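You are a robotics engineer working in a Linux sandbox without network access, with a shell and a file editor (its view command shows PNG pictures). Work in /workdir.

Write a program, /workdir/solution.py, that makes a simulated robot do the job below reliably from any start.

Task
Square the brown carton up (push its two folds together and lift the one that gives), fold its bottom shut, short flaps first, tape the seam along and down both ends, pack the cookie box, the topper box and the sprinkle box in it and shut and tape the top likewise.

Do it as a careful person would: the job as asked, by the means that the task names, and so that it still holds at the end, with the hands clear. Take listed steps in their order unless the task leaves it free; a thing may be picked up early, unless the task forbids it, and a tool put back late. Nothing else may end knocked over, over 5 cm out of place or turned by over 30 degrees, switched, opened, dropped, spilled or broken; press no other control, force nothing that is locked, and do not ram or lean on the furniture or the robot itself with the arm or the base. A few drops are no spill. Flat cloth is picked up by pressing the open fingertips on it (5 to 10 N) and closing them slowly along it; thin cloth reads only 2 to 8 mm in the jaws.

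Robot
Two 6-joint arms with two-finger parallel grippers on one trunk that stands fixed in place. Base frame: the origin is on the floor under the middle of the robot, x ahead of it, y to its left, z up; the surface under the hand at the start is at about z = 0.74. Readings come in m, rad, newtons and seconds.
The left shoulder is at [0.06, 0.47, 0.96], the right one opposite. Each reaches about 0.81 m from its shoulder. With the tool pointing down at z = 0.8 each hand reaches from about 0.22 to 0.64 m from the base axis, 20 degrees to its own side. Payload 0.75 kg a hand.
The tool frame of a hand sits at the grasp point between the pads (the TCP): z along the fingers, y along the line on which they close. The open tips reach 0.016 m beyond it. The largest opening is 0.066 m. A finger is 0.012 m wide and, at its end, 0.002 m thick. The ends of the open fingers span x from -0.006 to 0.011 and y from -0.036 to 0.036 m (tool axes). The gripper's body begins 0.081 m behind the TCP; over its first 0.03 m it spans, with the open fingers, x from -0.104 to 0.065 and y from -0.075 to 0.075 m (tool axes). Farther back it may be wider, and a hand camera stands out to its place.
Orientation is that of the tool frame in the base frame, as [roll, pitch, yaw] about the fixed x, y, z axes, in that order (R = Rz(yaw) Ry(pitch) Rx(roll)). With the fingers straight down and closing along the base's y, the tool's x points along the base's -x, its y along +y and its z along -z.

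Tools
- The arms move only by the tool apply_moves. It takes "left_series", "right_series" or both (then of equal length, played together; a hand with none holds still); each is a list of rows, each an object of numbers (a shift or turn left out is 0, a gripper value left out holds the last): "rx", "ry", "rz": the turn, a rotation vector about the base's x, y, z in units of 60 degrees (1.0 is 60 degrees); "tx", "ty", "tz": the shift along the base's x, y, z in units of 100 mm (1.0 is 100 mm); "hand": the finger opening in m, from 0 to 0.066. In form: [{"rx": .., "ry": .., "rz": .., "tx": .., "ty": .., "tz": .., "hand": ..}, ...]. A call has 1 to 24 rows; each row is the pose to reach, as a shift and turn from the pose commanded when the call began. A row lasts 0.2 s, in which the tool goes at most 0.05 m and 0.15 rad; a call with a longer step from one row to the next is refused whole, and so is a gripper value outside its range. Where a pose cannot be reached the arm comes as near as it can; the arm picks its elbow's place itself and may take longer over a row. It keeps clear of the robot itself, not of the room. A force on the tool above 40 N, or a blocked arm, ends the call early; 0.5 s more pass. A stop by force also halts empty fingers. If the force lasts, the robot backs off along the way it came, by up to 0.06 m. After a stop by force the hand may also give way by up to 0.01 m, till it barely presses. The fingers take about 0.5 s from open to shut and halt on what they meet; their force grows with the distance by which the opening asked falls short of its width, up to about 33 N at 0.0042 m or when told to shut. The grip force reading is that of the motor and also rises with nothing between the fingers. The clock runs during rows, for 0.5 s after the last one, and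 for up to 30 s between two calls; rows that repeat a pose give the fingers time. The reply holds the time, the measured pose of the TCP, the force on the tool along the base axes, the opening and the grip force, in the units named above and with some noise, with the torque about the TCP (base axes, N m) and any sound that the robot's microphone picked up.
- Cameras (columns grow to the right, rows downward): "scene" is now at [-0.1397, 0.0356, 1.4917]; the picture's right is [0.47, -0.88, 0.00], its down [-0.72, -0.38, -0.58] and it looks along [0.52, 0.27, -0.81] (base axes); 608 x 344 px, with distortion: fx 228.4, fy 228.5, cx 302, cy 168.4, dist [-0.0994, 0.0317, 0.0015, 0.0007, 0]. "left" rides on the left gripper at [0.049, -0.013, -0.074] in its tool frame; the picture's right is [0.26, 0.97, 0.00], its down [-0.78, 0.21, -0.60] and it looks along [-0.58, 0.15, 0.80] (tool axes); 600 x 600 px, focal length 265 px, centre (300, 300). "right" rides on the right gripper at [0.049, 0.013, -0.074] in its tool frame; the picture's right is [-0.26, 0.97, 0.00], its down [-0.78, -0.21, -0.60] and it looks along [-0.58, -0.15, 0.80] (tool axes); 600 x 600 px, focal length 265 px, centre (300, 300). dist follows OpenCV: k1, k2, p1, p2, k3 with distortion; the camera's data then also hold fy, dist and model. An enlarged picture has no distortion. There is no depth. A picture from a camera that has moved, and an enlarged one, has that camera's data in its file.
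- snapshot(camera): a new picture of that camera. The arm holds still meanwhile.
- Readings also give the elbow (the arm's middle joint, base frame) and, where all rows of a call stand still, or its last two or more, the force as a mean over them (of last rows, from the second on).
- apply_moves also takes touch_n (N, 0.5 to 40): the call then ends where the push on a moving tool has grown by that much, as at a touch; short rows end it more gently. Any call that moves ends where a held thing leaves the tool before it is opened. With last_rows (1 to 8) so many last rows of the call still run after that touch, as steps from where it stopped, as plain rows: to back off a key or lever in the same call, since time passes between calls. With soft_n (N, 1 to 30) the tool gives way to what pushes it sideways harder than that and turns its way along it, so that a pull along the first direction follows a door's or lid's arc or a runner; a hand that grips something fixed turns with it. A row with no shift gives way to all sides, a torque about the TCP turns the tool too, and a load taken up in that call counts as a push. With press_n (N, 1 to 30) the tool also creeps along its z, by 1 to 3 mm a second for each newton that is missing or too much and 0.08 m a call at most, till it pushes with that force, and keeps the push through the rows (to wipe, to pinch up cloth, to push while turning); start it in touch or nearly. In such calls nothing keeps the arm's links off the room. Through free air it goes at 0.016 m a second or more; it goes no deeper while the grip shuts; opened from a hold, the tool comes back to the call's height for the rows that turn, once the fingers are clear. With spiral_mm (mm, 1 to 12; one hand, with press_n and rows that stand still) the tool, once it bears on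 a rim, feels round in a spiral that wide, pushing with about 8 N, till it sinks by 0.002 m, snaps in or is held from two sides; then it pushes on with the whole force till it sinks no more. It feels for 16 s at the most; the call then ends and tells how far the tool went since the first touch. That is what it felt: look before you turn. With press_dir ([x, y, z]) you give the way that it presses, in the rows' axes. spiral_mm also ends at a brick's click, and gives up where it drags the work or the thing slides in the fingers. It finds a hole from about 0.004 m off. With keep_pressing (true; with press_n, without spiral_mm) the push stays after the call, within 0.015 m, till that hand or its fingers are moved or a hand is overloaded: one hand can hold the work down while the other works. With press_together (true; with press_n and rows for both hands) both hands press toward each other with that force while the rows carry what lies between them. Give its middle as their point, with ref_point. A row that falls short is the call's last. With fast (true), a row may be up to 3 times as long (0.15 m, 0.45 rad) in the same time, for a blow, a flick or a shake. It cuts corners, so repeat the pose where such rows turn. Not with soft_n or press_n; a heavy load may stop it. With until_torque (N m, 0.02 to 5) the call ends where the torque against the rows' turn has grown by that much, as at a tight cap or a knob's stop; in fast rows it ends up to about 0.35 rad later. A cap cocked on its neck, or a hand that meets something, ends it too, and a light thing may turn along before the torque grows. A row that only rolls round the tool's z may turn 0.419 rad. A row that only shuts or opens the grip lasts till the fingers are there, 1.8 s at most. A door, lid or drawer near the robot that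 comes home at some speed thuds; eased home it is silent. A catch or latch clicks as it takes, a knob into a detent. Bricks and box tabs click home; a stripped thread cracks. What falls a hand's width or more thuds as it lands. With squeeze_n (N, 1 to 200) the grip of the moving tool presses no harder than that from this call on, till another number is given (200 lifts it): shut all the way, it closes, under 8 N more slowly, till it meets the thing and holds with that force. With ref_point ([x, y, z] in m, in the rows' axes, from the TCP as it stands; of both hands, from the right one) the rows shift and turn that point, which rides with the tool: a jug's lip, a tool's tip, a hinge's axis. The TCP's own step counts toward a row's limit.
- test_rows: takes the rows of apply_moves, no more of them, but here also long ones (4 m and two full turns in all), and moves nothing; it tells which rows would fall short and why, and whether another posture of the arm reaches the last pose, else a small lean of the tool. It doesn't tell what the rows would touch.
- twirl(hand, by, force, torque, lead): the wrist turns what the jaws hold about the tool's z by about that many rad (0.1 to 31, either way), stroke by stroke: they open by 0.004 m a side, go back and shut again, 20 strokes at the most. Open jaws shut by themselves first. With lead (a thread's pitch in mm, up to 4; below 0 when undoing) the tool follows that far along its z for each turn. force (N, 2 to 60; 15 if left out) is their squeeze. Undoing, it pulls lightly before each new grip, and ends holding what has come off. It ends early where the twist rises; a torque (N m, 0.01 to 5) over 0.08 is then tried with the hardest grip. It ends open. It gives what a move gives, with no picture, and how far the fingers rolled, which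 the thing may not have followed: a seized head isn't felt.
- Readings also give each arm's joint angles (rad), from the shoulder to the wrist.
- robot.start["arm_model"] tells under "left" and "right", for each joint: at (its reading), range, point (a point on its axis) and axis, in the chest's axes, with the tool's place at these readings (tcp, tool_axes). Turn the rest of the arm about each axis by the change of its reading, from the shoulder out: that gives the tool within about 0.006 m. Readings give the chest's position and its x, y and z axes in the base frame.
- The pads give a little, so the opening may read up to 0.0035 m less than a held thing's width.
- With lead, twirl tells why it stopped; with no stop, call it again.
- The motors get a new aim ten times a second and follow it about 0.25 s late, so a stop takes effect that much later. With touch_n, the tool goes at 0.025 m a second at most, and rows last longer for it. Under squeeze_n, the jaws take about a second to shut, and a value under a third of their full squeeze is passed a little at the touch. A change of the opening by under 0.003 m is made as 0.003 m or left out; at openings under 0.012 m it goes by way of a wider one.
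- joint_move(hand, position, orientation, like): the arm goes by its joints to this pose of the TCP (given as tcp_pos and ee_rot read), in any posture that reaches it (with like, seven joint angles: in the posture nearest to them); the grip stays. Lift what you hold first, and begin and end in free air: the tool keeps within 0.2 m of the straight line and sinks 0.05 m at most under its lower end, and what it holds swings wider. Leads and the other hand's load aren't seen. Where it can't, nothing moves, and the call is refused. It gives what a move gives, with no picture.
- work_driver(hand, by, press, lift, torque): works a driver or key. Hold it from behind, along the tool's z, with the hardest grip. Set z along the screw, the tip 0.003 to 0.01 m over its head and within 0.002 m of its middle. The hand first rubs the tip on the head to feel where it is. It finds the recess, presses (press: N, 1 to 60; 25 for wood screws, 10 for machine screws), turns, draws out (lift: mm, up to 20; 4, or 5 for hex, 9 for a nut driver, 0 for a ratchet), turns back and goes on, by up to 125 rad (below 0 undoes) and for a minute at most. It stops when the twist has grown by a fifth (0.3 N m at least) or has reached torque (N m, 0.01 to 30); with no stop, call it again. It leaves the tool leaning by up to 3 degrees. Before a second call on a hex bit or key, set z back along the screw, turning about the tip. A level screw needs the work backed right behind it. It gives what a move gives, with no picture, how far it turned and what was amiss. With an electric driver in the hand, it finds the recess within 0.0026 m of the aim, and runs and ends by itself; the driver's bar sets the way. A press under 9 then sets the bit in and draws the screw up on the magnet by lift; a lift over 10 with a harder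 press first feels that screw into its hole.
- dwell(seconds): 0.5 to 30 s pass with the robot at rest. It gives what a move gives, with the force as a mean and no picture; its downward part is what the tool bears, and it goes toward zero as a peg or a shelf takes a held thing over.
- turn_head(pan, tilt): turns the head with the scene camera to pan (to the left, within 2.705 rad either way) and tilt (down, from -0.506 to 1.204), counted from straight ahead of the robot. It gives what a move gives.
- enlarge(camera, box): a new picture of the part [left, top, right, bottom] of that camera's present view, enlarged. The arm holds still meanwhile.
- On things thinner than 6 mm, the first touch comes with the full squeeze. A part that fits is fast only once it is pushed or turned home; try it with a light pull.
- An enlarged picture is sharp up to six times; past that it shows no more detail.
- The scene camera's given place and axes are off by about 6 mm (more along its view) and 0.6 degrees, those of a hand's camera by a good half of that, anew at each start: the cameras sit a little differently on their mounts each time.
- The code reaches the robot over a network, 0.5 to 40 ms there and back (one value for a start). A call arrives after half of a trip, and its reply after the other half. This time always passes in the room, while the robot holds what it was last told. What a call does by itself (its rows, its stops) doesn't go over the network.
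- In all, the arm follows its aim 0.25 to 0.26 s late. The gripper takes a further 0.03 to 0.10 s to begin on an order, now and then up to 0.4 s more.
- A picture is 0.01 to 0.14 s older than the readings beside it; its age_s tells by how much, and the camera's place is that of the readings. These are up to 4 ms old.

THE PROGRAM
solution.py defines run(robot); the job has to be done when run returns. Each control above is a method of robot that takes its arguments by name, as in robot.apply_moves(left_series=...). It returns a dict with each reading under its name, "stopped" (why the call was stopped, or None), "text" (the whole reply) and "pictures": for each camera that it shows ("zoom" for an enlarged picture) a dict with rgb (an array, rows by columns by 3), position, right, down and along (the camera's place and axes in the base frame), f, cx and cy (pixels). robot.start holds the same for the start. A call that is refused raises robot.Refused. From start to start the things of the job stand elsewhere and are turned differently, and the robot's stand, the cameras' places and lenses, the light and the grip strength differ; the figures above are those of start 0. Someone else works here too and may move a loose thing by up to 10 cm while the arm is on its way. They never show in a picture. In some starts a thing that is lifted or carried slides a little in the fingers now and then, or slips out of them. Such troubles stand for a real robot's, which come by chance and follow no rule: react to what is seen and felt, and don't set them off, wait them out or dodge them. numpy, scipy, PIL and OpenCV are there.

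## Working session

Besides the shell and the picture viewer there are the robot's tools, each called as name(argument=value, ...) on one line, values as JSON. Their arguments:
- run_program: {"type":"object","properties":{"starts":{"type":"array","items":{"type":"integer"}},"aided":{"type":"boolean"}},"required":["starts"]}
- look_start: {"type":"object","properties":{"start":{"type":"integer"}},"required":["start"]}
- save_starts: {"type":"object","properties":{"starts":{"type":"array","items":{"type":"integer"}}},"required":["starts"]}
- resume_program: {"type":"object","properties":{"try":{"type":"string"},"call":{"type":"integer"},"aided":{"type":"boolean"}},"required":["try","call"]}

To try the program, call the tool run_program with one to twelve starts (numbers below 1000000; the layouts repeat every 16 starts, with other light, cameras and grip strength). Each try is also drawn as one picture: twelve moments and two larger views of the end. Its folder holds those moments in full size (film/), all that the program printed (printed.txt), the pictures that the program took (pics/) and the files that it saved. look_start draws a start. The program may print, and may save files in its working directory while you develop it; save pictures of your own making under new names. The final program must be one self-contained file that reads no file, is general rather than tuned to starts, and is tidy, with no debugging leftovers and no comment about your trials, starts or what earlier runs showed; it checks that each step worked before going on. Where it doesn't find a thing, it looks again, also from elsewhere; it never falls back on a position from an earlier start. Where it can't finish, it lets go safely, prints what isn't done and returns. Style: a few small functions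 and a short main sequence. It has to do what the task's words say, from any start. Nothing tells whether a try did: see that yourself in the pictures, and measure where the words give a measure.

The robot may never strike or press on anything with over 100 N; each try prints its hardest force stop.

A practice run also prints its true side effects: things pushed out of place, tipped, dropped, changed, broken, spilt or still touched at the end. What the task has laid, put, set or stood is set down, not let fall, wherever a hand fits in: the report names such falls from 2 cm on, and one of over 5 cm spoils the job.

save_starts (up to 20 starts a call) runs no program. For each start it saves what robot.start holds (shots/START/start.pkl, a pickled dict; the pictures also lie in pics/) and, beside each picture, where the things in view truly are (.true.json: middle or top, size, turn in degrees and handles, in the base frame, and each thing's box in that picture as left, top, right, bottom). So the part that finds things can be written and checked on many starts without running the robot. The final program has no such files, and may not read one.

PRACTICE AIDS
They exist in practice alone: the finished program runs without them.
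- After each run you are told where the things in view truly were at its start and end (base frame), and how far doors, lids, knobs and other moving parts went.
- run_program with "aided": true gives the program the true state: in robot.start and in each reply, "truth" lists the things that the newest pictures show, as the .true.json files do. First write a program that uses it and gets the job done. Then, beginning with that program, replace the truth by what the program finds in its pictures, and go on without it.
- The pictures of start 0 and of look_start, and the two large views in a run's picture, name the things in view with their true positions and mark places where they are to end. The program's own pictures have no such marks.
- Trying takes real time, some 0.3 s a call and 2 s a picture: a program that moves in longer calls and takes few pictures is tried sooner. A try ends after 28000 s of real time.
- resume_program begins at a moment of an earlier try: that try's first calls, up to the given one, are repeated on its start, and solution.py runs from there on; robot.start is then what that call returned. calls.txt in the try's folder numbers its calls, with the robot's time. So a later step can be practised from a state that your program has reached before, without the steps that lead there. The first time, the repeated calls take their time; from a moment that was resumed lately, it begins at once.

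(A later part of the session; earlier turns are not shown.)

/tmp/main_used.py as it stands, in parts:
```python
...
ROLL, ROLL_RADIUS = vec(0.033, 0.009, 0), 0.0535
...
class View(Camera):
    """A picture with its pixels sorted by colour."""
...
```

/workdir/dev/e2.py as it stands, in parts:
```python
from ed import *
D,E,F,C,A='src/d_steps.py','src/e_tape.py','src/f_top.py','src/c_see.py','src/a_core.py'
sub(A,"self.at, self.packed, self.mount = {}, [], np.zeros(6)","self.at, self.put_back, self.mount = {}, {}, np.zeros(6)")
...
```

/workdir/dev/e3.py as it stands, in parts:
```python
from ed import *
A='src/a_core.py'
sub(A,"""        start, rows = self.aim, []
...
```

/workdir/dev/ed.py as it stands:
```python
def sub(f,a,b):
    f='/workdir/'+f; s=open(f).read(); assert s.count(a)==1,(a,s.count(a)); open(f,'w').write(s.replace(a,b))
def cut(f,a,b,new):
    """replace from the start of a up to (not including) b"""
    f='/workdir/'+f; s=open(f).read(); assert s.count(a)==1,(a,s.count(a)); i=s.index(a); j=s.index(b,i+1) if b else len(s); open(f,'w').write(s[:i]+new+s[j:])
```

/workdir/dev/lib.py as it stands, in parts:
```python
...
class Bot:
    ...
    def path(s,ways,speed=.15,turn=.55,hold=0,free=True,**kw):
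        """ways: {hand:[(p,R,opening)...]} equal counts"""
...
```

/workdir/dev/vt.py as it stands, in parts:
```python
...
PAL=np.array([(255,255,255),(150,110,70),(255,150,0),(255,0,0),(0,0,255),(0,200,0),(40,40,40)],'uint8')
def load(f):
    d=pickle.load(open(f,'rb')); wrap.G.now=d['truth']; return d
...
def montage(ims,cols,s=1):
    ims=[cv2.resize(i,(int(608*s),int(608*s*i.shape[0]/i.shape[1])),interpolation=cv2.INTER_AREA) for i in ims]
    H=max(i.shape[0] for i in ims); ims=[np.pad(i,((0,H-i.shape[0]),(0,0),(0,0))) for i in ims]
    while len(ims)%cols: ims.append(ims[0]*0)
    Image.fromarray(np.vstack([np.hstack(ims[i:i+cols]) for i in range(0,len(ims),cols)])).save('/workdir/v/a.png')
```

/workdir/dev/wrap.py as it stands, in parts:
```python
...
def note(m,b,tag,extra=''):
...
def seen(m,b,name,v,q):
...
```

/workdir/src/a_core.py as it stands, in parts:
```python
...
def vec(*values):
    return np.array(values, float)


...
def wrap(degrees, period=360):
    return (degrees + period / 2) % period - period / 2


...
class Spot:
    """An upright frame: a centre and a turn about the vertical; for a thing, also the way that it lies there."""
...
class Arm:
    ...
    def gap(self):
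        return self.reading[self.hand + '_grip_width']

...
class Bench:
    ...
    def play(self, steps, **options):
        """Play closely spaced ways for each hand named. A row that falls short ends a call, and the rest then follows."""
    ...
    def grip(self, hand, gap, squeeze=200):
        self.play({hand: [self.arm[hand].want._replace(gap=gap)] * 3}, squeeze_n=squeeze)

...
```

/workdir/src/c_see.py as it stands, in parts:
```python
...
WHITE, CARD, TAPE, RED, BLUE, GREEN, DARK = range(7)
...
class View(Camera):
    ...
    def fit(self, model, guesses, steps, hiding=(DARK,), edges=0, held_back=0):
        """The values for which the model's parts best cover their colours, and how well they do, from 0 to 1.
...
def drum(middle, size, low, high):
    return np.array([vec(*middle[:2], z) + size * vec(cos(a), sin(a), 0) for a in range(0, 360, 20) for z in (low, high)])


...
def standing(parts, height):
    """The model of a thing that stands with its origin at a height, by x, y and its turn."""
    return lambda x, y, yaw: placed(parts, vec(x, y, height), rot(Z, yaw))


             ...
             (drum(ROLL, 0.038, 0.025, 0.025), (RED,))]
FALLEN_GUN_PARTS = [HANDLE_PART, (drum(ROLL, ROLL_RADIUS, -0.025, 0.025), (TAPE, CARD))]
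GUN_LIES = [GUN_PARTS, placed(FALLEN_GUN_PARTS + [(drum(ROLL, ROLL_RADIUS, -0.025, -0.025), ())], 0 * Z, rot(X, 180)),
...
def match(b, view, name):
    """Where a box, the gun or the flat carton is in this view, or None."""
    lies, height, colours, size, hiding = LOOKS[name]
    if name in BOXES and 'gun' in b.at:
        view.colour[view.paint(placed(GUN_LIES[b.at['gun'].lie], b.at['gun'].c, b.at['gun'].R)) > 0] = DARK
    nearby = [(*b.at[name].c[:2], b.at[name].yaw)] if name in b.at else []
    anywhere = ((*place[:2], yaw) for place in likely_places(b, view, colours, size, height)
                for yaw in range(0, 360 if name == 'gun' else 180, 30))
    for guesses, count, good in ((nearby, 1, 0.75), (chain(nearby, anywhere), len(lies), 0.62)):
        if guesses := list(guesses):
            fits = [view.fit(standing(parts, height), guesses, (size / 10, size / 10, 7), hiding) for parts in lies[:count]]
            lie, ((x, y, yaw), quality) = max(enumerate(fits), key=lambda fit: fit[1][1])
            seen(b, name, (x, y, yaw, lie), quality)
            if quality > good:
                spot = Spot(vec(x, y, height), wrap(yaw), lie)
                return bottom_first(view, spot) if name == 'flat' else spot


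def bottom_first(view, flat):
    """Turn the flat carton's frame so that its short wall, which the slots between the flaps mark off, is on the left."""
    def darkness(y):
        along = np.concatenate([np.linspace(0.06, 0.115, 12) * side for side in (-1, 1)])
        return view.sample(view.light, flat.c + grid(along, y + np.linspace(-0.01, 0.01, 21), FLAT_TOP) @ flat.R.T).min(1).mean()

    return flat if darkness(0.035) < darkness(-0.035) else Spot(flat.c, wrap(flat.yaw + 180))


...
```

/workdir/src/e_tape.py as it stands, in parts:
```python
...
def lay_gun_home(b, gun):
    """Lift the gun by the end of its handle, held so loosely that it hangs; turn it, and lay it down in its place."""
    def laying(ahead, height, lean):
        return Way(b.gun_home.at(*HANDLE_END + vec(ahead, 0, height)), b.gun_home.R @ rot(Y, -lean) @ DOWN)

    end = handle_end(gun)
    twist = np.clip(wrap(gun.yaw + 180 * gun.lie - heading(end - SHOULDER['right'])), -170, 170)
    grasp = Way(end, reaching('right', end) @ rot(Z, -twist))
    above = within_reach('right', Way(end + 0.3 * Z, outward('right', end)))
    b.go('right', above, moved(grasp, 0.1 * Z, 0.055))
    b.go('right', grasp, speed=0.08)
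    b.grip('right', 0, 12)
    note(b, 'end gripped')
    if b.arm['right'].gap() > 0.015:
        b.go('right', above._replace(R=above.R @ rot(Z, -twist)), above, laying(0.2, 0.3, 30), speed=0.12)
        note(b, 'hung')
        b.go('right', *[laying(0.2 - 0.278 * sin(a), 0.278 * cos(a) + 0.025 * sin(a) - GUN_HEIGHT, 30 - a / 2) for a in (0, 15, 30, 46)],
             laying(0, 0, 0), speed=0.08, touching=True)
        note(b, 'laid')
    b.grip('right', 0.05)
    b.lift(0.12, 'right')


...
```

```bash
cd /workdir; cat runs/067_start40/log.txt | cut -c1-200 | head -70; echo; cat runs/067_start43/log.txt | cut -c1-250; sed -n 20,36p runs/067_start43/calls.txt | cut -c1-200; ls runs/067_start43 runs/067_start43/film runs/067_start40/see
```

```text
== survey call 0 t=0 rt=0
 see[15] calibr cam[0.1 0. -0.6][-3 3 -6] L[-0.6 0.2 -0.4 2.7 1.9] R[1.2 0.1 0.1 -2. 0.9] miss[0 1 1 1 0 0 0 1 1 0 0 0]
 see[17] gun [448 -319]10 q0.88 err[-4 3]-0.1
 see[17] flat [418 64]0 q0.98 err[-4 -1]0.2
 see[17] cookie [432 343]181 q0.92 err[-5 1]1.2
 see[17] topper [609 228]60 q0.82 err[1 -4]-1.7
 see[17] sprink [618 -114]97 q0.84 err[0 -3]-6.0
 see[19] roll@left 0.7 q0.99
 see[19] tip@left [2 2]
 see[20] roll@right -0.9 q0.98
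 see[20] tip@right [1 3]
== drop0 call 21 t=29 rt=85
[28 38s] gun gripped: Bw178 c=[423 66 748] y-0 t90 r[1 0 0]w22 
[29 41s] reared: Bw178 lw2 c=[423 65 748] y-0 t90 r[1 1 3]w22 
** 35 dropped 1.66 ([0.489, -0.291, 0.769], -25.0, 0) home [ 0.448 -0.319] 10
== tidy0 call 35 t=54 rt=150
 see[36] gun [489 -293]-25 q0.95 err[1 -2]0.0
[39 61s] end gripped: Bw178 lw2 c=[423 65 748] y-112 t89 r[3 1 3]w40 
[41 68s] hung: lw2 c=[423 64 738] y-0 t90 r[-2 2 1]w0 
[43 76s] laid: Bw178 lw2 c=[423 65 748] y1 t90 r[0 0 -1]w0 
[50 86s] end gripped: Bw178 lw2 c=[423 65 748] y-112 t89 r[2 0 1]w40 
[52 93s] hung: lw2 c=[423 64 747] y-123 t90 r[-1 2 4]w0 
[54 100s] laid: Bw178 lw2 c=[423 65 748] y1 t90 r[-1 0 -2]w0 
[61 110s] end gripped: Bw178 lw2 c=[423 65 748] y-112 t89 r[2 1 2]w40 
[63 117s] hung: lw2 c=[423 64 747] y-123 t90 r[0 3 5]w0 
[65 124s] laid: Bw178 lw2 c=[423 65 748] y1 t90 r[-2 0 -3]w0 
[72 135s] end gripped: Bw178 lw2 c=[423 65 748] y-112 t89 r[2 0 2]w37 
[74 142s] hung: lw2 c=[423 64 747] y-123 t90 r[0 3 3]w0 
[76 149s] laid: Bw178 c=[423 66 748] y-0 t90 r[-1 -1 -1]w0 
[83 160s] end gripped: Bw178 lw2 c=[423 65 748] y-112 t89 r[3 1 2]w25 
[85 167s] hung: lw2 c=[423 64 747] y-123 t90 r[0 4 10]w22 
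[87 174s] laid: Bw178 lw2 c=[423 65 748] y1 t90 r[-1 1 -6]w22 
 see[91] gun [483 -353]-9 q0.91 err[-2 0]-0.5
[94 184s] end gripped: Bw178 c=[423 66 748] y-0 t90 r[1 0 1]w29 
[96 191s] hung: lw2 c=[423 64 747] y-123 t90 r[-1 2 4]w22 
[98 198s] laid: Bw178 lw2 c=[423 65 748] y1 t90 r[-1 1 -4]w22 
Trouble: the gun does not come to lie in its place
[101 202s] trouble: lw2 c=[423 64 738] y-0 t90 
 see[108] gun [451 -321]9 q0.94 err[-2 1]-0.7
** 109 tidied True ([0.453, -0.322, 0.769], 10.0, 0) home [ 0.448 -0.319] 10
== drop1 call 109 t=207 rt=520
[116 216s] gun gripped: Bw178 c=[423 66 748] y-0 t90 r[1 0 1]w22 
[117 219s] reared: Bw178 lw2 c=[423 65 748] y-0 t90 r[0 0 3]w22 
** 123 dropped 1.62 ([0.537, -0.324, 0.769], -1.0, 0) home [ 0.448 -0.319] 10
== tidy1 call 123 t=232 rt=598
 see[124] gun [535 -323]-2 q0.91 err[-2 1]-0.6
[127 238s] end gripped: Bw178 lw2 c=[423 65 748] y-0 t90 r[2 0 2]w34 
[128 243s] hung: lw2 c=[423 64 738] y-0 t90 r[0 2 1]w0 
[130 250s] laid: Bw178 lw2 c=[423 65 748] y1 t90 r[-2 0 -1]w0 
[137 259s] end gripped: Bw178 lw2 c=[423 65 748] y-0 t90 r[2 -1 1]w40 
[138 264s] hung: lw2 c=[423 64 738] y-0 t90 r[0 2 1]w0 
[140 271s] laid: Bw178 lw2 c=[423 65 748] y1 t90 r[-1 1 -1]w0 
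[147 281s] end gripped: Bw178 lw2 c=[423 65 748] y-0 t90 r[1 -1 1]w40 
[148 286s] hung: lw2 c=[423 64 738] y-0 t90 r[1 3 1]w0 
[150 293s] laid: Bw178 lw2 c=[423 65 748] y1 t90 r[-1 1 -1]w0 
[157 302s] end gripped: Bw178 lw2 c=[423 65 748] y-0 t90 r[1 0 2]w40 
[158 307s] hung: lw2 c=[423 64 747] y-123 t90 r[0 1 1]w0 
[160 314s] laid: Bw178 lw2 c=[423 65 748] y1 t90 r[-1 1 -1]w0 
[167 324s] end gripped: Bw178 lw2 c=[423 65 748] y-0 t90 r[1 -1 1]w40 
[168 328s] hung: lw2 c=[423 64 738] y-0 t90 r[1 2 1]w0 
[170 336s] laid: Bw178 lw2 c=[423 65 748] y1 t90 r[-1 1 -1]w0 
[177 347s] end gripped: Bw178 lw2 c=[423 65 748] y-0 t90 r[0 0 1]w22 
[178 352s] hung: lw2 c=[423 64 747] y-123 t90 r[0 2 6]w22 
[180 360s] laid: Bw178 lw2 c=[423 65 748] y1 t90 r[1 2 -4]w22 
Trouble: the gun does not come to lie in its place
[183 363s] trouble: lw2 c=[423 64 738] y-0 t90 
 see[190] gun [549 -318]6 q0.40 err[87 -2]-2.3
** 191 tidied True ([0.463, -0.328, 0.769], 8.0, 0) home [ 0.448 -0.319] 10
== drop2 call 191 t=368 rt=942
[198 381s] gun gripped: Bw178 c=[423 66 748] y-0 t90 r[0 0 1]w23 

== survey call 0 t=0 rt=0
 see[15] calibr cam[-0.1 -0.2 -0.6][0 -3 -5] L[0.8 0.3 -0.1 -0.1 0.5] R[-0.1 0.1 -0.2 0.3 2.3] miss[0 0 1 1 0 0 0 1 1 0 1 1]
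 see[17] gun [445 -320]9 q0.89 err[-7 3]-0.9
 see[17] flat [418 64]-0 q0.98 err[-4 -1]-0.2
 see[17] cookie [615 213]45 q0.90 err[5 -1]-2.7
 see[17] topper [625 426]87 q0.83 err[0 0]-0.5
 see[17] sprink [500 -182]-13 q0.81 err[5 4]-2.3
 see[19] roll@left 4.1 q0.98
 see[19] tip@left [2 4]
 see[20] roll@right 1.3 q0.97
 see[20] tip@right [-2 4]
== flip call 21 t=29 rt=91
[26 39s] end gripped: Bw178 lw2 c=[423 65 748] y-0 t90 r[0 -1 1]w35 
[28 49s] hung: lw2 c=[423 64 738] y-0 t90 r[-2 -2 -5]w0 
  !! 30 stopped in row 7 (right hand): the force on the tool passed its limit at 55 N (the readings are from after the stop); th {}
FAILED flip Trouble('stopped in row 7 (right hand): the force on the tool passed its limit at 55 N (the readings are from after the stop); the commanded pose is now the measured one') ['flip:17', 'lay_gun_home:1242', 'go:290', 'move:284']
[30 56s] fail: Bw178 lw2 c=[423 65 748] y-0 t90 r[0 0 0]w0 
20 26.8 s snapshot
21 29.2 s apply_moves
22 29.2 s enlarge
23 34.6 s apply_moves
24 35.9 s apply_moves
25 37.8 s apply_moves
26 39.0 s apply_moves
27 44.3 s apply_moves
28 49.2 s apply_moves
29 54.5 s apply_moves
30 56.5 s apply_moves
31 56.5 s enlarge
runs/067_start40/see:
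002_survey_s.pkl
005_survey_z.pkl
007_survey_z.pkl
009_survey_z.pkl
011_survey_z.pkl
013_survey_z.pkl
015_survey_z.pkl
017_survey_z.pkl
019_survey_l.pkl
020_survey_r.pkl
022_drop0_z.pkl
026_drop0_z.pkl
035_drop0_s.pkl
036_tidy0_z.pkl
047_tidy0_z.pkl
058_tidy0_z.pkl
069_tidy0_z.pkl
080_tidy0_z.pkl
091_tidy0_z.pkl
108_tidy0_z.pkl
109_tidy0_s.pkl
110_drop1_z.pkl
114_drop1_z.pkl
123_drop1_s.pkl
124_tidy1_z.pkl
134_tidy1_z.pkl
144_tidy1_z.pkl
154_tidy1_z.pkl
164_tidy1_z.pkl
174_tidy1_z.pkl
190_tidy1_z.pkl
191_tidy1_s.pkl
192_drop2_z.pkl
196_drop2_z.pkl
205_drop2_s.pkl
206_tidy2_z.pkl
217_tidy2_z.pkl
218_tidy2_s.pkl

runs/067_start43:
calls.txt
film
film.png
log.txt
main_used.py
pics
printed.txt
see
solution.py
st

runs/067_start43/film:
00_0s.png
01_2s.png
02_8s.png
03_8s.png
04_15s.png
05_21s.png
06_27s.png
07_35s.png
08_44s.png
09_44s.png
10_55s.png
11_57s.png
```

```bash
cd /workdir; ls runs/066_start41/see | tail -12; grep -n 'gun' runs/066_start41/log.txt | tail -12 | cut -c1-200; cat dev/sv.py; cat dev/vt.py | head -40; cat dev/ed.py
```

```text
492_tape2_z.pkl
493_tape2_r.pkl
497_tape2_z.pkl
500_tape2_z.pkl
501_tape2_z.pkl
502_tape2_r.pkl
506_tape2_z.pkl
509_tape2_z.pkl
510_tape2_z.pkl
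511_tape2_r.pkl
515_tape2_z.pkl
523_fail_z.pkl
334: see[500] gun [517 -67]236 q0.23 err[-113 203]-87.1
335: see[501] gun [502 -297]-37 q0.53 err[14 11]-0.2
336: see[501] gun [524 -67]224 q0.18 err[-107 207]-99.3
337: see[502] gun@right [478 -304]-43 q0.76 err[-1 -10]-6.0
340: see[506] gun [509 -313]-42 q0.74 err[29 2]-4.8
341: see[506] gun [509 -313]-42 q0.74 err[29 2]-4.8
343: see[509] gun [495 -304]-42 q0.53 err[12 1]-5.1
344: see[509] gun [517 -66]239 q0.25 err[-113 204]-83.7
345: see[510] gun [494 -305]-42 q0.53 err[12 -1]-5.5
346: see[510] gun [524 -69]224 q0.17 err[-106 205]-99.4
347: see[511] gun@right [477 -304]-43 q0.77 err[-2 -10]-6.4
350: see[515] gun [503 -310]-42 q0.76 err[22 0]-5.2
import sys,glob,pickle,cv2,numpy as np
from PIL import Image
# sv cols scale gamma pattern... : montage of see/*.pkl pictures
cols,s,g=int(sys.argv[1]),float(sys.argv[2]),float(sys.argv[3]); ims=[]
for p in sys.argv[4:]:
    r,k=p.split(':')
    for f in sorted(glob.glob(f'/workdir/runs/{r}/see/{k}*.pkl')):
        im=pickle.load(open(f,'rb'))['pic']['rgb']; im=((im/255.)**g*255).astype('uint8'); im=cv2.resize(im,(int(608*s),int(608*s*im.shape[0]/im.shape[1])),interpolation=cv2.INTER_AREA)
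        cv2.putText(im,f.split('/')[-3][-7:]+' '+f.split('/')[-1][:-4],(2,12),0,.4,(0,0,255)); ims.append(im)
H=max(i.shape[0] for i in ims); ims=[np.pad(i,((0,H-i.shape[0]),(0,0),(0,0))) for i in ims]
while len(ims)%cols: ims.append(ims[0]*0)
Image.fromarray(np.vstack([np.hstack(ims[i:i+cols]) for i in range(0,len(ims),cols)])).save('/workdir/v/a.png')
import sys,glob,pickle,time,os; sys.path.insert(0,'/workdir/dev')
import numpy as np,cv2,wrap
from PIL import Image
os.chdir('/workdir/v'); m=wrap.build('abcdef'); os.chdir('/workdir')
PAL=np.array([(255,255,255),(150,110,70),(255,150,0),(255,0,0),(0,0,255),(0,200,0),(40,40,40)],'uint8')
def load(f):
    d=pickle.load(open(f,'rb')); wrap.G.now=d['truth']; return d
def overlay(im,v,parts,col=(0,255,255)):
    for c,k in parts: cv2.polylines(im,[cv2.convexHull((v.pixels(c)*16).round().astype(np.int32))],True,col,1,cv2.LINE_AA,4)
    return im
def montage(ims,cols,s=1):
    ims=[cv2.resize(i,(int(608*s),int(608*s*i.shape[0]/i.shape[1])),interpolation=cv2.INTER_AREA) for i in ims]
    H=max(i.shape[0] for i in ims); ims=[np.pad(i,((0,H-i.shape[0]),(0,0),(0,0))) for i in ims]
    while len(ims)%cols: ims.append(ims[0]*0)
    Image.fromarray(np.vstack([np.hstack(ims[i:i+cols]) for i in range(0,len(ims),cols)])).save('/workdir/v/a.png')
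def sub(f,a,b):
    f='/workdir/'+f; s=open(f).read(); assert s.count(a)==1,(a,s.count(a)); open(f,'w').write(s.replace(a,b))
def cut(f,a,b,new):
    """replace from the start of a up to (not including) b"""
    f='/workdir/'+f; s=open(f).read(); assert s.count(a)==1,(a,s.count(a)); i=s.index(a); j=s.index(b,i+1) if b else len(s); open(f,'w').write(s[:i]+new+s[j:])
```

```bash
cd /workdir; cat > /tmp/t.py <<'E'
import sys; sys.path.insert(0,'/workdir/dev')
from vt import *
ims=[]
for f in ['runs/066_start41/see/500_tape2_z.pkl','runs/066_start41/see/501_tape2_z.pkl','runs/066_start41/see/506_tape2_z.pkl','runs/066_start41/see/515_tape2_z.pkl']:
    d=load(f); v=m.View(d['pic'],d['mount']['scene']); t=d['truth'].get('red tape gun'); print(f,t and (t['centre'],t['yaw'],t.get('tilt')))
    ims+= [d['pic']['rgb'].copy(),PAL[v.colour]]
montage(ims,2,.9)
E
python /tmp/t.py
```

```text
runs/066_start41/see/500_tape2_z.pkl None
runs/066_start41/see/501_tape2_z.pkl None
runs/066_start41/see/506_tape2_z.pkl ([0.485, -0.297, 0.786], -37.0, 90)
runs/066_start41/see/515_tape2_z.pkl ([0.485, -0.297, 0.786], -37.0, 90)
```

View /workdir/v/a.png

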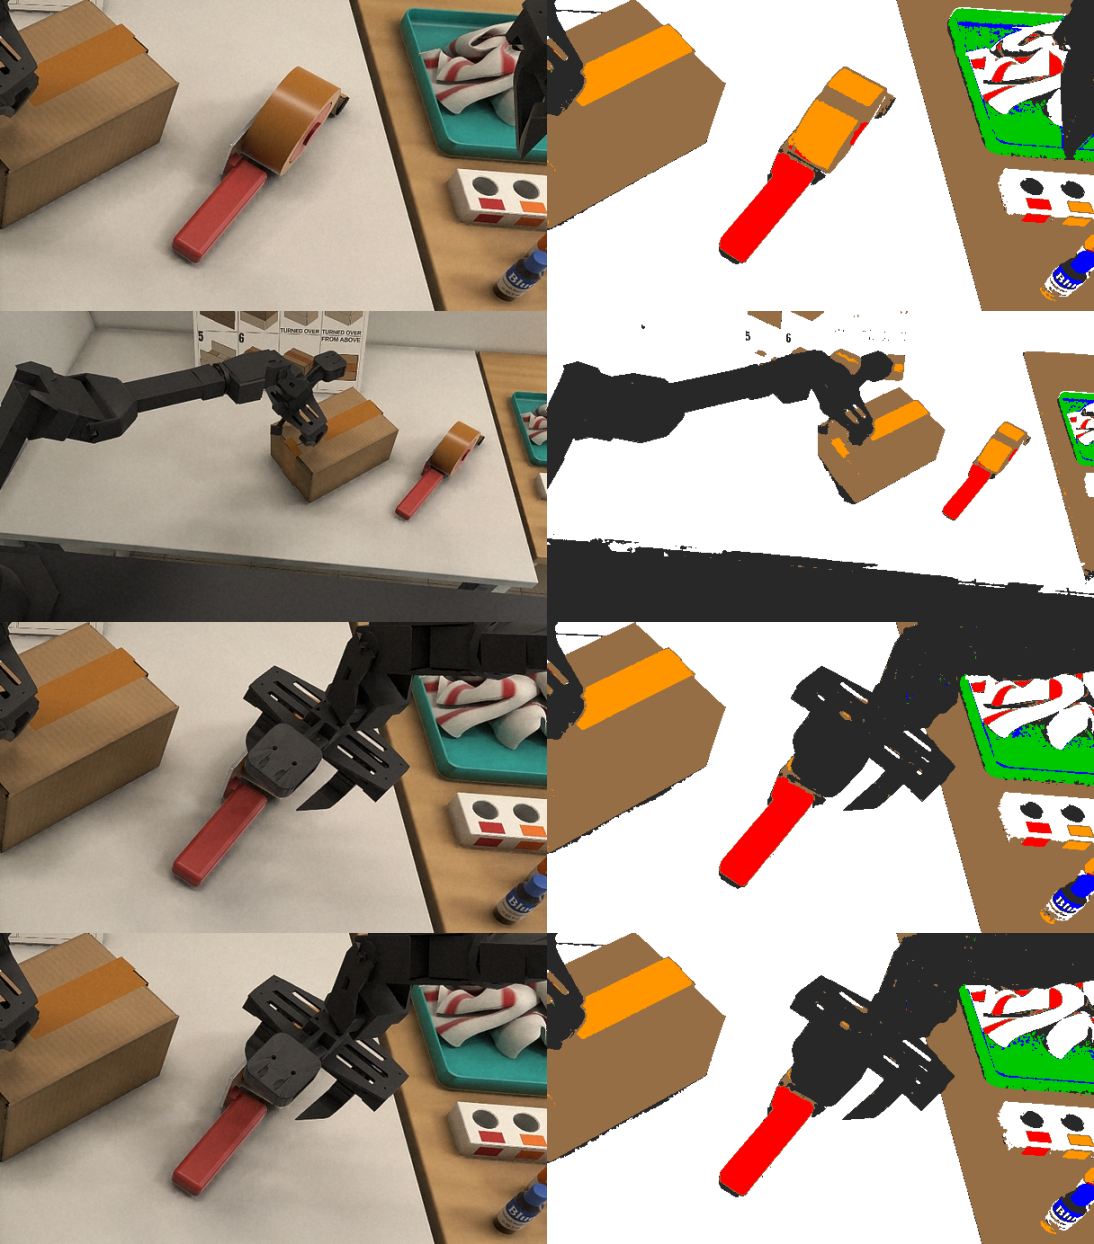

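```bash
cd /workdir/dev; cat > /tmp/e.py <<'E'
from ed import *
cut('src/c_see.py','    for guesses, count, good in ((nearby','def bottom_first','''    fits = []
    for guesses, count, good in ((nearby, 1, 0.75), (chain(nearby, anywhere), len(lies) if nearby else 1, 0.62)):
        guesses = list(guesses)
        for lie, parts in enumerate(lies[:count] if guesses else []):
            (x, y, yaw), quality = view.fit(standing(parts, height), guesses, (size / 10, size / 10, 7), hiding)
            seen(b, name, (x, y, yaw, lie), quality)
            fits.append((quality, Spot(vec(x, y, height), wrap(yaw), lie)))
            if quality > 0.8:
                break
        quality, spot = max(fits, key=lambda fit: fit[0], default=(0, None))
        if quality > good:
            return bottom_first(view, spot) if name == 'flat' else spot


''')
sub('src/c_see.py',"(drum(ROLL, ROLL_RADIUS, -0.025, 0.025), (TAPE, CARD))]","(drum(ROLL, ROLL_RADIUS, -0.025, 0.025), (TAPE,))]")
sub('src/a_core.py',"""        self.play({hand: [self.arm[hand].want._replace(gap=gap)] * 3}, squeeze_n=squeeze)""",
"""        self.play({hand: [self.arm[hand].want._replace(gap=gap)] * (3 if squeeze > 14 else 12)}, squeeze_n=squeeze)""")
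sub('src/e_tape.py',"""        note(b, 'hung')
        b.go""","""        note(b, 'hung')
    if b.arm['right'].gap() > 0.015:
        b.go""")
E
PYTHONPATH=. python /tmp/e.py; cd ..; python dev/chk.py; cp dev/sol_drop.py solution.py; grep -n "gripped" runs/066_start2[29]/log.txt | cut -c1-200
```

```text
undefined []
unused ['JOINT_RANGE', 'UPSIDE_DOWN', 'run'] []
1753 lines
runs/066_start22/log.txt:74:[108 195s] gun gripped: Bb90 Bw88 fb89 lb94 lt1 lw92 rb93 c=[401 6 864] y-27 t0 l[7 1 -4]w60 r[0 2 0]w27 
runs/066_start22/log.txt:138:[222 383s] gripped: Bb90 Bt-45 Bw89 ft-53 c=[401 24 790] y-19 t0 l[-2 0 -1]w55 coo[7.6 5.1 16.4] 
runs/066_start22/log.txt:148:[240 410s] gripped: Bb90 Bt-45 Bw89 lb91 lw91 rb90 rw91 c=[401 25 790] y-19 t0 l[1 0 1]w49 top[3.9 4.9 12.9] 
runs/066_start22/log.txt:160:[264 450s] gripped: Bb90 Bt-45 Bw89 fb90 ft-53 lb90 lt1 lw91 rb90 c=[400 25 790] y-19 t0 r[-3 -2 -4]w47 spr[2.9 -5.3 18. ] 
runs/066_start22/log.txt:191:[309 542s] gun gripped: Bb90 Bt90 Bw89 fb90 ft90 lt90 rb90 rt90 rw91 c=[503 -68 790] y-53 t0 l[3 4 -4]w60 r[1 1 0]w27 
runs/066_start22/log.txt:237:[388 655s] gun gripped: fb90 ft90 lb90 lt90 lw91 c=[504 -70 790] y-53 t0 r[1 2 0]w27 
runs/066_start29/log.txt:59:[102 198s] gun gripped: Bb90 Bw88 fb90 ft1 lb94 lw92 rb93 c=[388 34 864] y-26 t0 l[7 6 0]w60 r[1 -1 0]w22 
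runs/066_start29/log.txt:124:[220 405s] gripped: Bt-44 Bw88 ft-50 c=[368 31 790] y-19 t0 l[2 -1 0]w55 coo[-1.7 5.4 15.9] 
runs/066_start29/log.txt:135:[237 431s] gripped: Bb90 Bt-44 Bw88 ft-50 c=[368 31 790] y-19 t0 l[-1 1 1]w55 coo[-2.1 5.6 14.8] 
runs/066_start29/log.txt:146:[256 459s] gripped: Bb90 Bt-44 Bw88 lb91 lw92 c=[367 31 790] y-19 t0 l[-4 3 -4]w50 top[6.4 8.8 16.9] 
runs/066_start29/log.txt:156:[274 497s] gripped: Bb90 Bt-44 Bw88 fb90 ft-50 lb90 lw92 rb90 c=[368 31 790] y-19 t0 r[-2 -2 -1]w47 spr[-2.2 3.1 16.3] 
runs/066_start29/log.txt:186:[318 588s] gun gripped: Bb90 Bt88 Bw88 fb90 ft88 lb90 lt90 rb90 rt90 rw92 c=[487 18 790] y-41 t0 l[-2 -3 -1]w60 r[1 0 1]w22 
runs/066_start29/log.txt:224:[401 710s] gun gripped: Bb90 fb90 ft89 lb90 lt90 lw92 rb90 rt90 c=[493 11 790] y-39 t0 r[2 -1 2]w22 
runs/066_start29/log.txt:242:[449 791s] gun gripped: Bb90 fb90 ft89 lb90 lt90 lw92 rb90 rt90 c=[497 9 790] y-39 t0 r[2 -1 1]w22 
```

```bash
cd /workdir; sed -i 's/(3 if squeeze > 14 else 12)/(3 if squeeze > 100 else 12)/' src/a_core.py; grep -n "squeeze > 100" src/a_core.py
```

```text
307:        self.play({hand: [self.arm[hand].want._replace(gap=gap)] * (3 if squeeze > 100 else 12)}, squeeze_n=squeeze)
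```

run_program(starts=[39,40,43,45], aided=true)

```text
start 39: the program ran to its end; ended at 497 s after 218 calls; force stops 1, the hardest at 42 N; side effects: none; picture: runs/068_start39/film.png
truly, at the start (base frame, m): brown carton middle [0.419, 0.026, 0.742], turned -107.0 degrees; cookie box middle [0.391, 0.32, 0.759], turned -148.0 degrees; brown carton inside top [0.379, 0.038, 0.818], turned -107.0 degrees; topper box middle [0.512, 0.263, 0.757], turned 104.0 degrees; sprinkle box middle [0.634, -0.058, 0.758], turned -57.0 degrees; brown carton back wall middle [0.375, -0.118, 0.751], turned to 178.0 degrees (shut 90.0, open 0.0); brown carton back bottom flap middle [0.293, -0.092, 0.751], turned to 0.0 degrees (shut 90.0, open 0.0); brown carton back top flap middle [0.458, -0.143, 0.751], turned to 0.0 degrees (shut 90.0, open 0.0); brown carton front bottom flap middle [0.337, 0.051, 0.742], turned to 0.0 degrees (shut 90.0, open 0.0); brown carton left wall middle [0.43, 0.059, 0.748], turned to 2.0 degrees (shut 90.0, open 0.0); brown carton left bottom flap middle [0.351, 0.083, 0.748], turned to 0.0 degrees (shut 90.0, open 0.0); brown carton front top flap middle [0.502, 0.0, 0.742], turned to 0.0 degrees (shut 90.0, open 0.0); brown carton left top flap middle [0.508, 0.035, 0.748], turned to 0.0 degrees (shut 90.0, open 0.0); red tape gun middle [0.545, -0.271, 0.769], turned 27.0 degrees
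truly, at the end (base frame, m): brown carton middle [0.339, -0.027, 0.745], turned -104.0 degrees; cookie box middle [0.391, 0.32, 0.759], turned -148.0 degrees; brown carton inside top [0.298, -0.019, 0.822], turned -104.0 degrees; topper box middle [0.512, 0.263, 0.757], turned 104.0 degrees; sprinkle box middle [0.641, -0.053, 0.758], turned -58.0 degrees; small dropper bottle middle [0.358, -0.529, 0.773], turned -115.0 degrees; small dropper bottle middle [0.398, -0.571, 0.773], turned -90.0 degrees; small dropper bottle middle [0.358, -0.613, 0.773], turned -65.0 degrees; brown carton right top flap middle [0.374, -0.226, 0.742], turned to -0.0 degrees (shut 90.0, open 0.0); brown carton right wall middle [0.294, -0.206, 0.742], turned to 2.0 degrees (shut 90.0, open 0.0); red tape gun middle [0.513, -0.24, 0.767], turned -171.0 degrees; brown carton back top flap middle [0.386, -0.193, 0.749], turned to 0.4 degrees (shut 90.0, open 0.0); brown carton back wall middle [0.302, -0.172, 0.75], turned to 178.0 degrees (shut 90.0, open 0.0); brown carton right bottom flap middle [0.214, -0.186, 0.742], turned to 0.1 degrees (shut 90.0, open 0.0); small dropper bottle middle [0.398, -0.655, 0.773], turned -115.0 degrees; brown carton back bottom flap middle [0.219, -0.151, 0.749], turned to 0.1 degrees (shut 90.0, open 0.0)
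truly, parts that move: brown carton back wall turns from 90 (shut) to 0 (open) degrees: 178 at the start, 178 to 178 on the way, 178 at the end; brown carton back bottom flap turns from 90 (shut) to 0 (open) degrees: 0 at the start, 0 to 0.1 on the way, 0.1 at the end; brown carton back top flap turns from 90 (shut) to 0 (open) degrees: 0 at the start, 0 to 1 on the way, 0.4 at the end; brown carton front bottom flap turns from 90 (shut) to 0 (open) degrees: 0 at the start, 0 to 0.1 on the way, 0.1 at the end; brown carton left wall turns from 90 (shut) to 0 (open) degrees: 2 at the start, 2 to 2 on the way, 2 at the end; brown carton left bottom flap turns from 90 (shut) to 0 (open) degrees: 0 at the start, 0 to 0.1 on the way, 0.1 at the end; brown carton front top flap turns from 90 (shut) to 0 (open) degrees: 0 at the start, -0.3 to 0.5 on the way, -0 at the end; brown carton left top flap turns from 90 (shut) to 0 (open) degrees: 0 at the start, 0 to 2.3 on the way, 0.4 at the end
/workdir/dev/wrap.py:56: UserWarning: Optimal rotation is not uniquely or poorly defined for the given sets of vectors.
  mm=A(mm);t=A(t); r,e=Rot.align_vectors(t-t.mean(0),mm-mm.mean(0))
Trouble: stopped in row 24 (right hand): the force on the tool passed its limit at 42 N (the readings are from
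Trouble: a hand does not reach its place
Trouble: a hand does not reach its place
Trouble: the gun does not come to lie in its place
Trouble: the gun does not come to lie in its place
FAILED tidy0 Trouble('x') ['tidy:10'] rt 1490

start 40: the program ran to its end; ended at 192 s after 102 calls; force stops 0; side effects: none; picture: runs/068_start40/film.png
truly, at the start (base frame, m): brown carton middle [0.423, 0.14, 0.742], turned -90.0 degrees; cookie box middle [0.437, 0.342, 0.759], turned 0.0 degrees; brown carton inside top [0.381, 0.14, 0.818], turned -90.0 degrees; topper box middle [0.613, 0.227, 0.757], turned -118.0 degrees; sprinkle box middle [0.621, -0.114, 0.758], turned -77.0 degrees; brown carton back bottom flap middle [0.337, -0.01, 0.751], turned to 0.0 degrees (shut 90.0, open 0.0); brown carton back wall middle [0.423, -0.01, 0.751], turned to 178.0 degrees (shut 90.0, open 0.0); brown carton left bottom flap middle [0.341, 0.175, 0.748], turned to 0.0 degrees (shut 90.0, open 0.0); brown carton back top flap middle [0.509, -0.01, 0.751], turned to 0.0 degrees (shut 90.0, open 0.0); brown carton left wall middle [0.423, 0.175, 0.748], turned to 2.0 degrees (shut 90.0, open 0.0); brown carton front bottom flap middle [0.337, 0.14, 0.742], turned to 0.0 degrees (shut 90.0, open 0.0); brown carton left top flap middle [0.505, 0.175, 0.748], turned to 0.0 degrees (shut 90.0, open 0.0); brown carton front top flap middle [0.509, 0.14, 0.742], turned to 0.0 degrees (shut 90.0, open 0.0); red tape gun middle [0.452, -0.321, 0.769], turned 10.0 degrees
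truly, at the end (base frame, m): cookie box middle [0.437, 0.342, 0.759], turned 0.0 degrees; brown carton inside top [0.381, 0.14, 0.818], turned -90.0 degrees; topper box middle [0.613, 0.227, 0.757], turned -118.0 degrees; sprinkle box middle [0.621, -0.114, 0.758], turned -77.0 degrees; small dropper bottle middle [0.358, -0.529, 0.773], turned -115.0 degrees; red tape gun middle [0.454, -0.324, 0.769], turned 7.0 degrees; small dropper bottle middle [0.398, -0.571, 0.773], turned -90.0 degrees; small dropper bottle middle [0.358, -0.613, 0.773], turned -65.0 degrees; brown carton left bottom flap middle [0.341, 0.175, 0.748], turned to 0.0 degrees (shut 90.0, open 0.0); small dropper bottle middle [0.398, -0.655, 0.773], turned -115.0 degrees; brown carton left wall middle [0.423, 0.175, 0.748], turned to 2.0 degrees (shut 90.0, open 0.0); brown carton front bottom flap middle [0.337, 0.14, 0.742], turned to 0.0 degrees (shut 90.0, open 0.0); small dropper bottle middle [0.358, -0.697, 0.773], turned -90.0 degrees; colour holder middle [0.468, -0.655, 0.753], turned -90.0 degrees; brown carton left top flap middle [0.505, 0.175, 0.748], turned to 0.0 degrees (shut 90.0, open 0.0); small dropper bottle middle [0.398, -0.739, 0.773], turned -65.0 degrees
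truly, parts that move: brown carton back bottom flap turns from 90 (shut) to 0 (open) degrees: 0 at the start, 0 to 0 on the way, 0 at the end; brown carton back wall turns from 90 (shut) to 0 (open) degrees: 178 at the start, 178 to 178 on the way, 178 at the end; brown carton left bottom flap turns from 90 (shut) to 0 (open) degrees: 0 at the start, 0 to 0 on the way, 0 at the end; brown carton back top flap turns from 90 (shut) to 0 (open) degrees: 0 at the start, 0 to 0 on the way, 0 at the end; brown carton left wall turns from 90 (shut) to 0 (open) degrees: 2 at the start, 2 to 2 on the way, 2 at the end; brown carton front bottom flap turns from 90 (shut) to 0 (open) degrees: 0 at the start, 0 to 0 on the way, 0 at the end; brown carton left top flap turns from 90 (shut) to 0 (open) degrees: 0 at the start, 0 to 0 on the way, 0 at the end; brown carton front top flap turns from 90 (shut) to 0 (open) degrees: 0 at the start, 0 to 0 on the way, 0 at the end
stop before end call 102 rt 553

start 43: the program ran to its end; ended at 145 s after 83 calls; force stops 2, the hardest at 77 N; side effects: dropper orange tipped; dropper blue tipped; dropper blue on the floor; dropper blue was pushed out of place; dropper orange was pushed out of place; picture: runs/068_start43/film.png
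truly, at the start (base frame, m): brown carton middle [0.423, 0.14, 0.742], turned -90.0 degrees; cookie box middle [0.619, 0.215, 0.759], turned -132.0 degrees; brown carton inside top [0.381, 0.14, 0.818], turned -90.0 degrees; topper box middle [0.625, 0.426, 0.757], turned 88.0 degrees; sprinkle box middle [0.505, -0.179, 0.758], turned 169.0 degrees; brown carton back bottom flap middle [0.337, -0.01, 0.751], turned to 0.0 degrees (shut 90.0, open 0.0); brown carton back wall middle [0.423, -0.01, 0.751], turned to 178.0 degrees (shut 90.0, open 0.0); brown carton back top flap middle [0.509, -0.01, 0.751], turned to 0.0 degrees (shut 90.0, open 0.0); brown carton left wall middle [0.423, 0.175, 0.748], turned to 2.0 degrees (shut 90.0, open 0.0); brown carton left bottom flap middle [0.341, 0.175, 0.748], turned to 0.0 degrees (shut 90.0, open 0.0); brown carton left top flap middle [0.505, 0.175, 0.748], turned to 0.0 degrees (shut 90.0, open 0.0); brown carton front bottom flap middle [0.337, 0.14, 0.742], turned to 0.0 degrees (shut 90.0, open 0.0); brown carton front top flap middle [0.509, 0.14, 0.742], turned to 0.0 degrees (shut 90.0, open 0.0); red tape gun middle [0.452, -0.321, 0.769], turned 10.0 degrees
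truly, at the end (base frame, m): cookie box middle [0.619, 0.215, 0.759], turned -132.0 degrees; brown carton inside top [0.381, 0.14, 0.818], turned -90.0 degrees; topper box middle [0.625, 0.426, 0.757], turned 88.0 degrees; sprinkle box middle [0.505, -0.179, 0.758], turned 169.0 degrees; red tape gun middle [0.289, -0.461, 0.769], turned -57.0 degrees; small dropper bottle middle [0.357, -0.612, 0.773], turned -64.0 degrees; small dropper bottle middle [0.383, -0.597, 0.752], turned -9.0 degrees; small dropper bottle middle [0.399, -0.665, 0.773], turned -101.0 degrees; small dropper bottle middle [0.358, -0.697, 0.773], turned -90.0 degrees; brown carton right bottom flap middle [0.341, -0.045, 0.744], turned to -0.0 degrees (shut 90.0, open 0.0); brown carton left bottom flap middle [0.341, 0.175, 0.748], turned to 0.0 degrees (shut 90.0, open 0.0); brown carton left wall middle [0.423, 0.175, 0.748], turned to 2.0 degrees (shut 90.0, open 0.0); brown carton front bottom flap middle [0.337, 0.14, 0.742], turned to 0.0 degrees (shut 90.0, open 0.0); brown carton back bottom flap middle [0.337, -0.01, 0.751], turned to 0.0 degrees (shut 90.0, open 0.0); colour holder middle [0.468, -0.655, 0.753], turned -90.0 degrees; brown carton left top flap middle [0.505, 0.175, 0.748], turned to 0.0 degrees (shut 90.0, open 0.0)
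truly, parts that move: brown carton back bottom flap turns from 90 (shut) to 0 (open) degrees: 0 at the start, 0 to 0 on the way, 0 at the end; brown carton back wall turns from 90 (shut) to 0 (open) degrees: 178 at the start, 178 to 178 on the way, 178 at the end; brown carton back top flap turns from 90 (shut) to 0 (open) degrees: 0 at the start, 0 to 0 on the way, 0 at the end; brown carton left wall turns from 90 (shut) to 0 (open) degrees: 2 at the start, 2 to 2 on the way, 2 at the end; brown carton left bottom flap turns from 90 (shut) to 0 (open) degrees: 0 at the start, 0 to 0 on the way, 0 at the end; brown carton left top flap turns from 90 (shut) to 0 (open) degrees: 0 at the start, 0 to 0 on the way, 0 at the end; brown carton front bottom flap turns from 90 (shut) to 0 (open) degrees: 0 at the start, 0 to 0 on the way, 0 at the end; brown carton front top flap turns from 90 (shut) to 0 (open) degrees: 0 at the start, 0 to 0 on the way, 0 at the end
Trouble: stopped in row 23 (right hand): the force on the tool passed its limit at 43 N (the readings are from
Trouble: stopped in row 7 (right hand): the force on the tool passed its limit at 77 N (the readings are from 
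Trouble: a hand does not reach its place
Trouble: a hand does not reach its place
Trouble: a hand does not reach its place
FAILED tidy Trouble('x') ['tidy:10'] rt 414

start 45: the program ran to its end; ended at 729 s after 282 calls; force stops 0; side effects: none; picture: runs/068_start45/film.png
truly, at the start (base frame, m): brown carton middle [0.324, 0.243, 0.742], turned -80.0 degrees; cookie box middle [0.449, 0.414, 0.759], turned 170.0 degrees; brown carton inside top [0.282, 0.236, 0.818], turned -80.0 degrees; topper box middle [0.596, 0.278, 0.757], turned 12.0 degrees; sprinkle box middle [0.572, -0.066, 0.758], turned -8.0 degrees; brown carton back bottom flap middle [0.265, 0.08, 0.751], turned to 0.0 degrees (shut 90.0, open 0.0); brown carton back wall middle [0.35, 0.096, 0.751], turned to 178.0 degrees (shut 90.0, open 0.0); brown carton back top flap middle [0.435, 0.111, 0.751], turned to 0.0 degrees (shut 90.0, open 0.0); brown carton left wall middle [0.317, 0.278, 0.748], turned to 2.0 degrees (shut 90.0, open 0.0); brown carton front bottom flap middle [0.239, 0.228, 0.742], turned to 0.0 degrees (shut 90.0, open 0.0); brown carton left top flap middle [0.399, 0.292, 0.748], turned to 0.0 degrees (shut 90.0, open 0.0); brown carton left bottom flap middle [0.236, 0.263, 0.748], turned to 0.0 degrees (shut 90.0, open 0.0); red tape gun middle [0.412, -0.208, 0.769], turned 0.0 degrees; brown carton front top flap middle [0.409, 0.258, 0.742], turned to 0.0 degrees (shut 90.0, open 0.0)
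truly, at the end (base frame, m): brown carton middle [0.324, 0.243, 0.742], turned -80.0 degrees; cookie box middle [0.449, 0.414, 0.759], turned 170.0 degrees; brown carton inside top [0.282, 0.236, 0.818], turned -80.0 degrees; topper box middle [0.596, 0.278, 0.757], turned 12.0 degrees; sprinkle box middle [0.572, -0.066, 0.758], turned -8.0 degrees; small dropper bottle middle [0.308, -0.429, 0.773], turned -115.0 degrees; small dropper bottle middle [0.348, -0.471, 0.773], turned -90.0 degrees; small dropper bottle middle [0.308, -0.513, 0.773], turned -65.0 degrees; red tape gun middle [0.413, -0.258, 0.827], turned 6.0 degrees; small dropper bottle middle [0.348, -0.555, 0.773], turned -115.0 degrees; brown carton left wall middle [0.317, 0.278, 0.748], turned to 2.0 degrees (shut 90.0, open 0.0); brown carton left top flap middle [0.399, 0.292, 0.748], turned to 0.0 degrees (shut 90.0, open 0.0); brown carton left bottom flap middle [0.236, 0.263, 0.748], turned to 0.0 degrees (shut 90.0, open 0.0); small dropper bottle middle [0.308, -0.597, 0.773], turned -90.0 degrees; colour holder middle [0.418, -0.555, 0.753], turned -90.0 degrees; brown carton front top flap middle [0.409, 0.258, 0.742], turned to 0.0 degrees (shut 90.0, open 0.0)
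truly, parts that move: brown carton back bottom flap turns from 90 (shut) to 0 (open) degrees: 0 at the start, 0 to 0 on the way, 0 at the end; brown carton back wall turns from 90 (shut) to 0 (open) degrees: 178 at the start, 178 to 178 on the way, 178 at the end; brown carton back top flap turns from 90 (shut) to 0 (open) degrees: 0 at the start, 0 to 0 on the way, 0 at the end; brown carton left wall turns from 90 (shut) to 0 (open) degrees: 2 at the start, 2 to 2 on the way, 2 at the end; brown carton front bottom flap turns from 90 (shut) to 0 (open) degrees: 0 at the start, 0 to 0 on the way, 0 at the end; brown carton left top flap turns from 90 (shut) to 0 (open) degrees: 0 at the start, 0 to 0 on the way, 0 at the end; brown carton left bottom flap turns from 90 (shut) to 0 (open) degrees: 0 at the start, 0 to 0 on the way, 0 at the end; brown carton front top flap turns from 90 (shut) to 0 (open) degrees: 0 at the start, 0 to 0 on the way, 0 at the end
Trouble: stopped in row 20 (right hand): the held thing left the tool; the commanded pose is now the measured 
Trouble: the gun does not come to lie in its place
Trouble: the gun does not come to lie in its place
Trouble: the gun does not come to lie in its place
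Trouble: the gun does not come to lie in its place
FAILED tidy Trouble('x') ['tidy:10'] rt 1908
```

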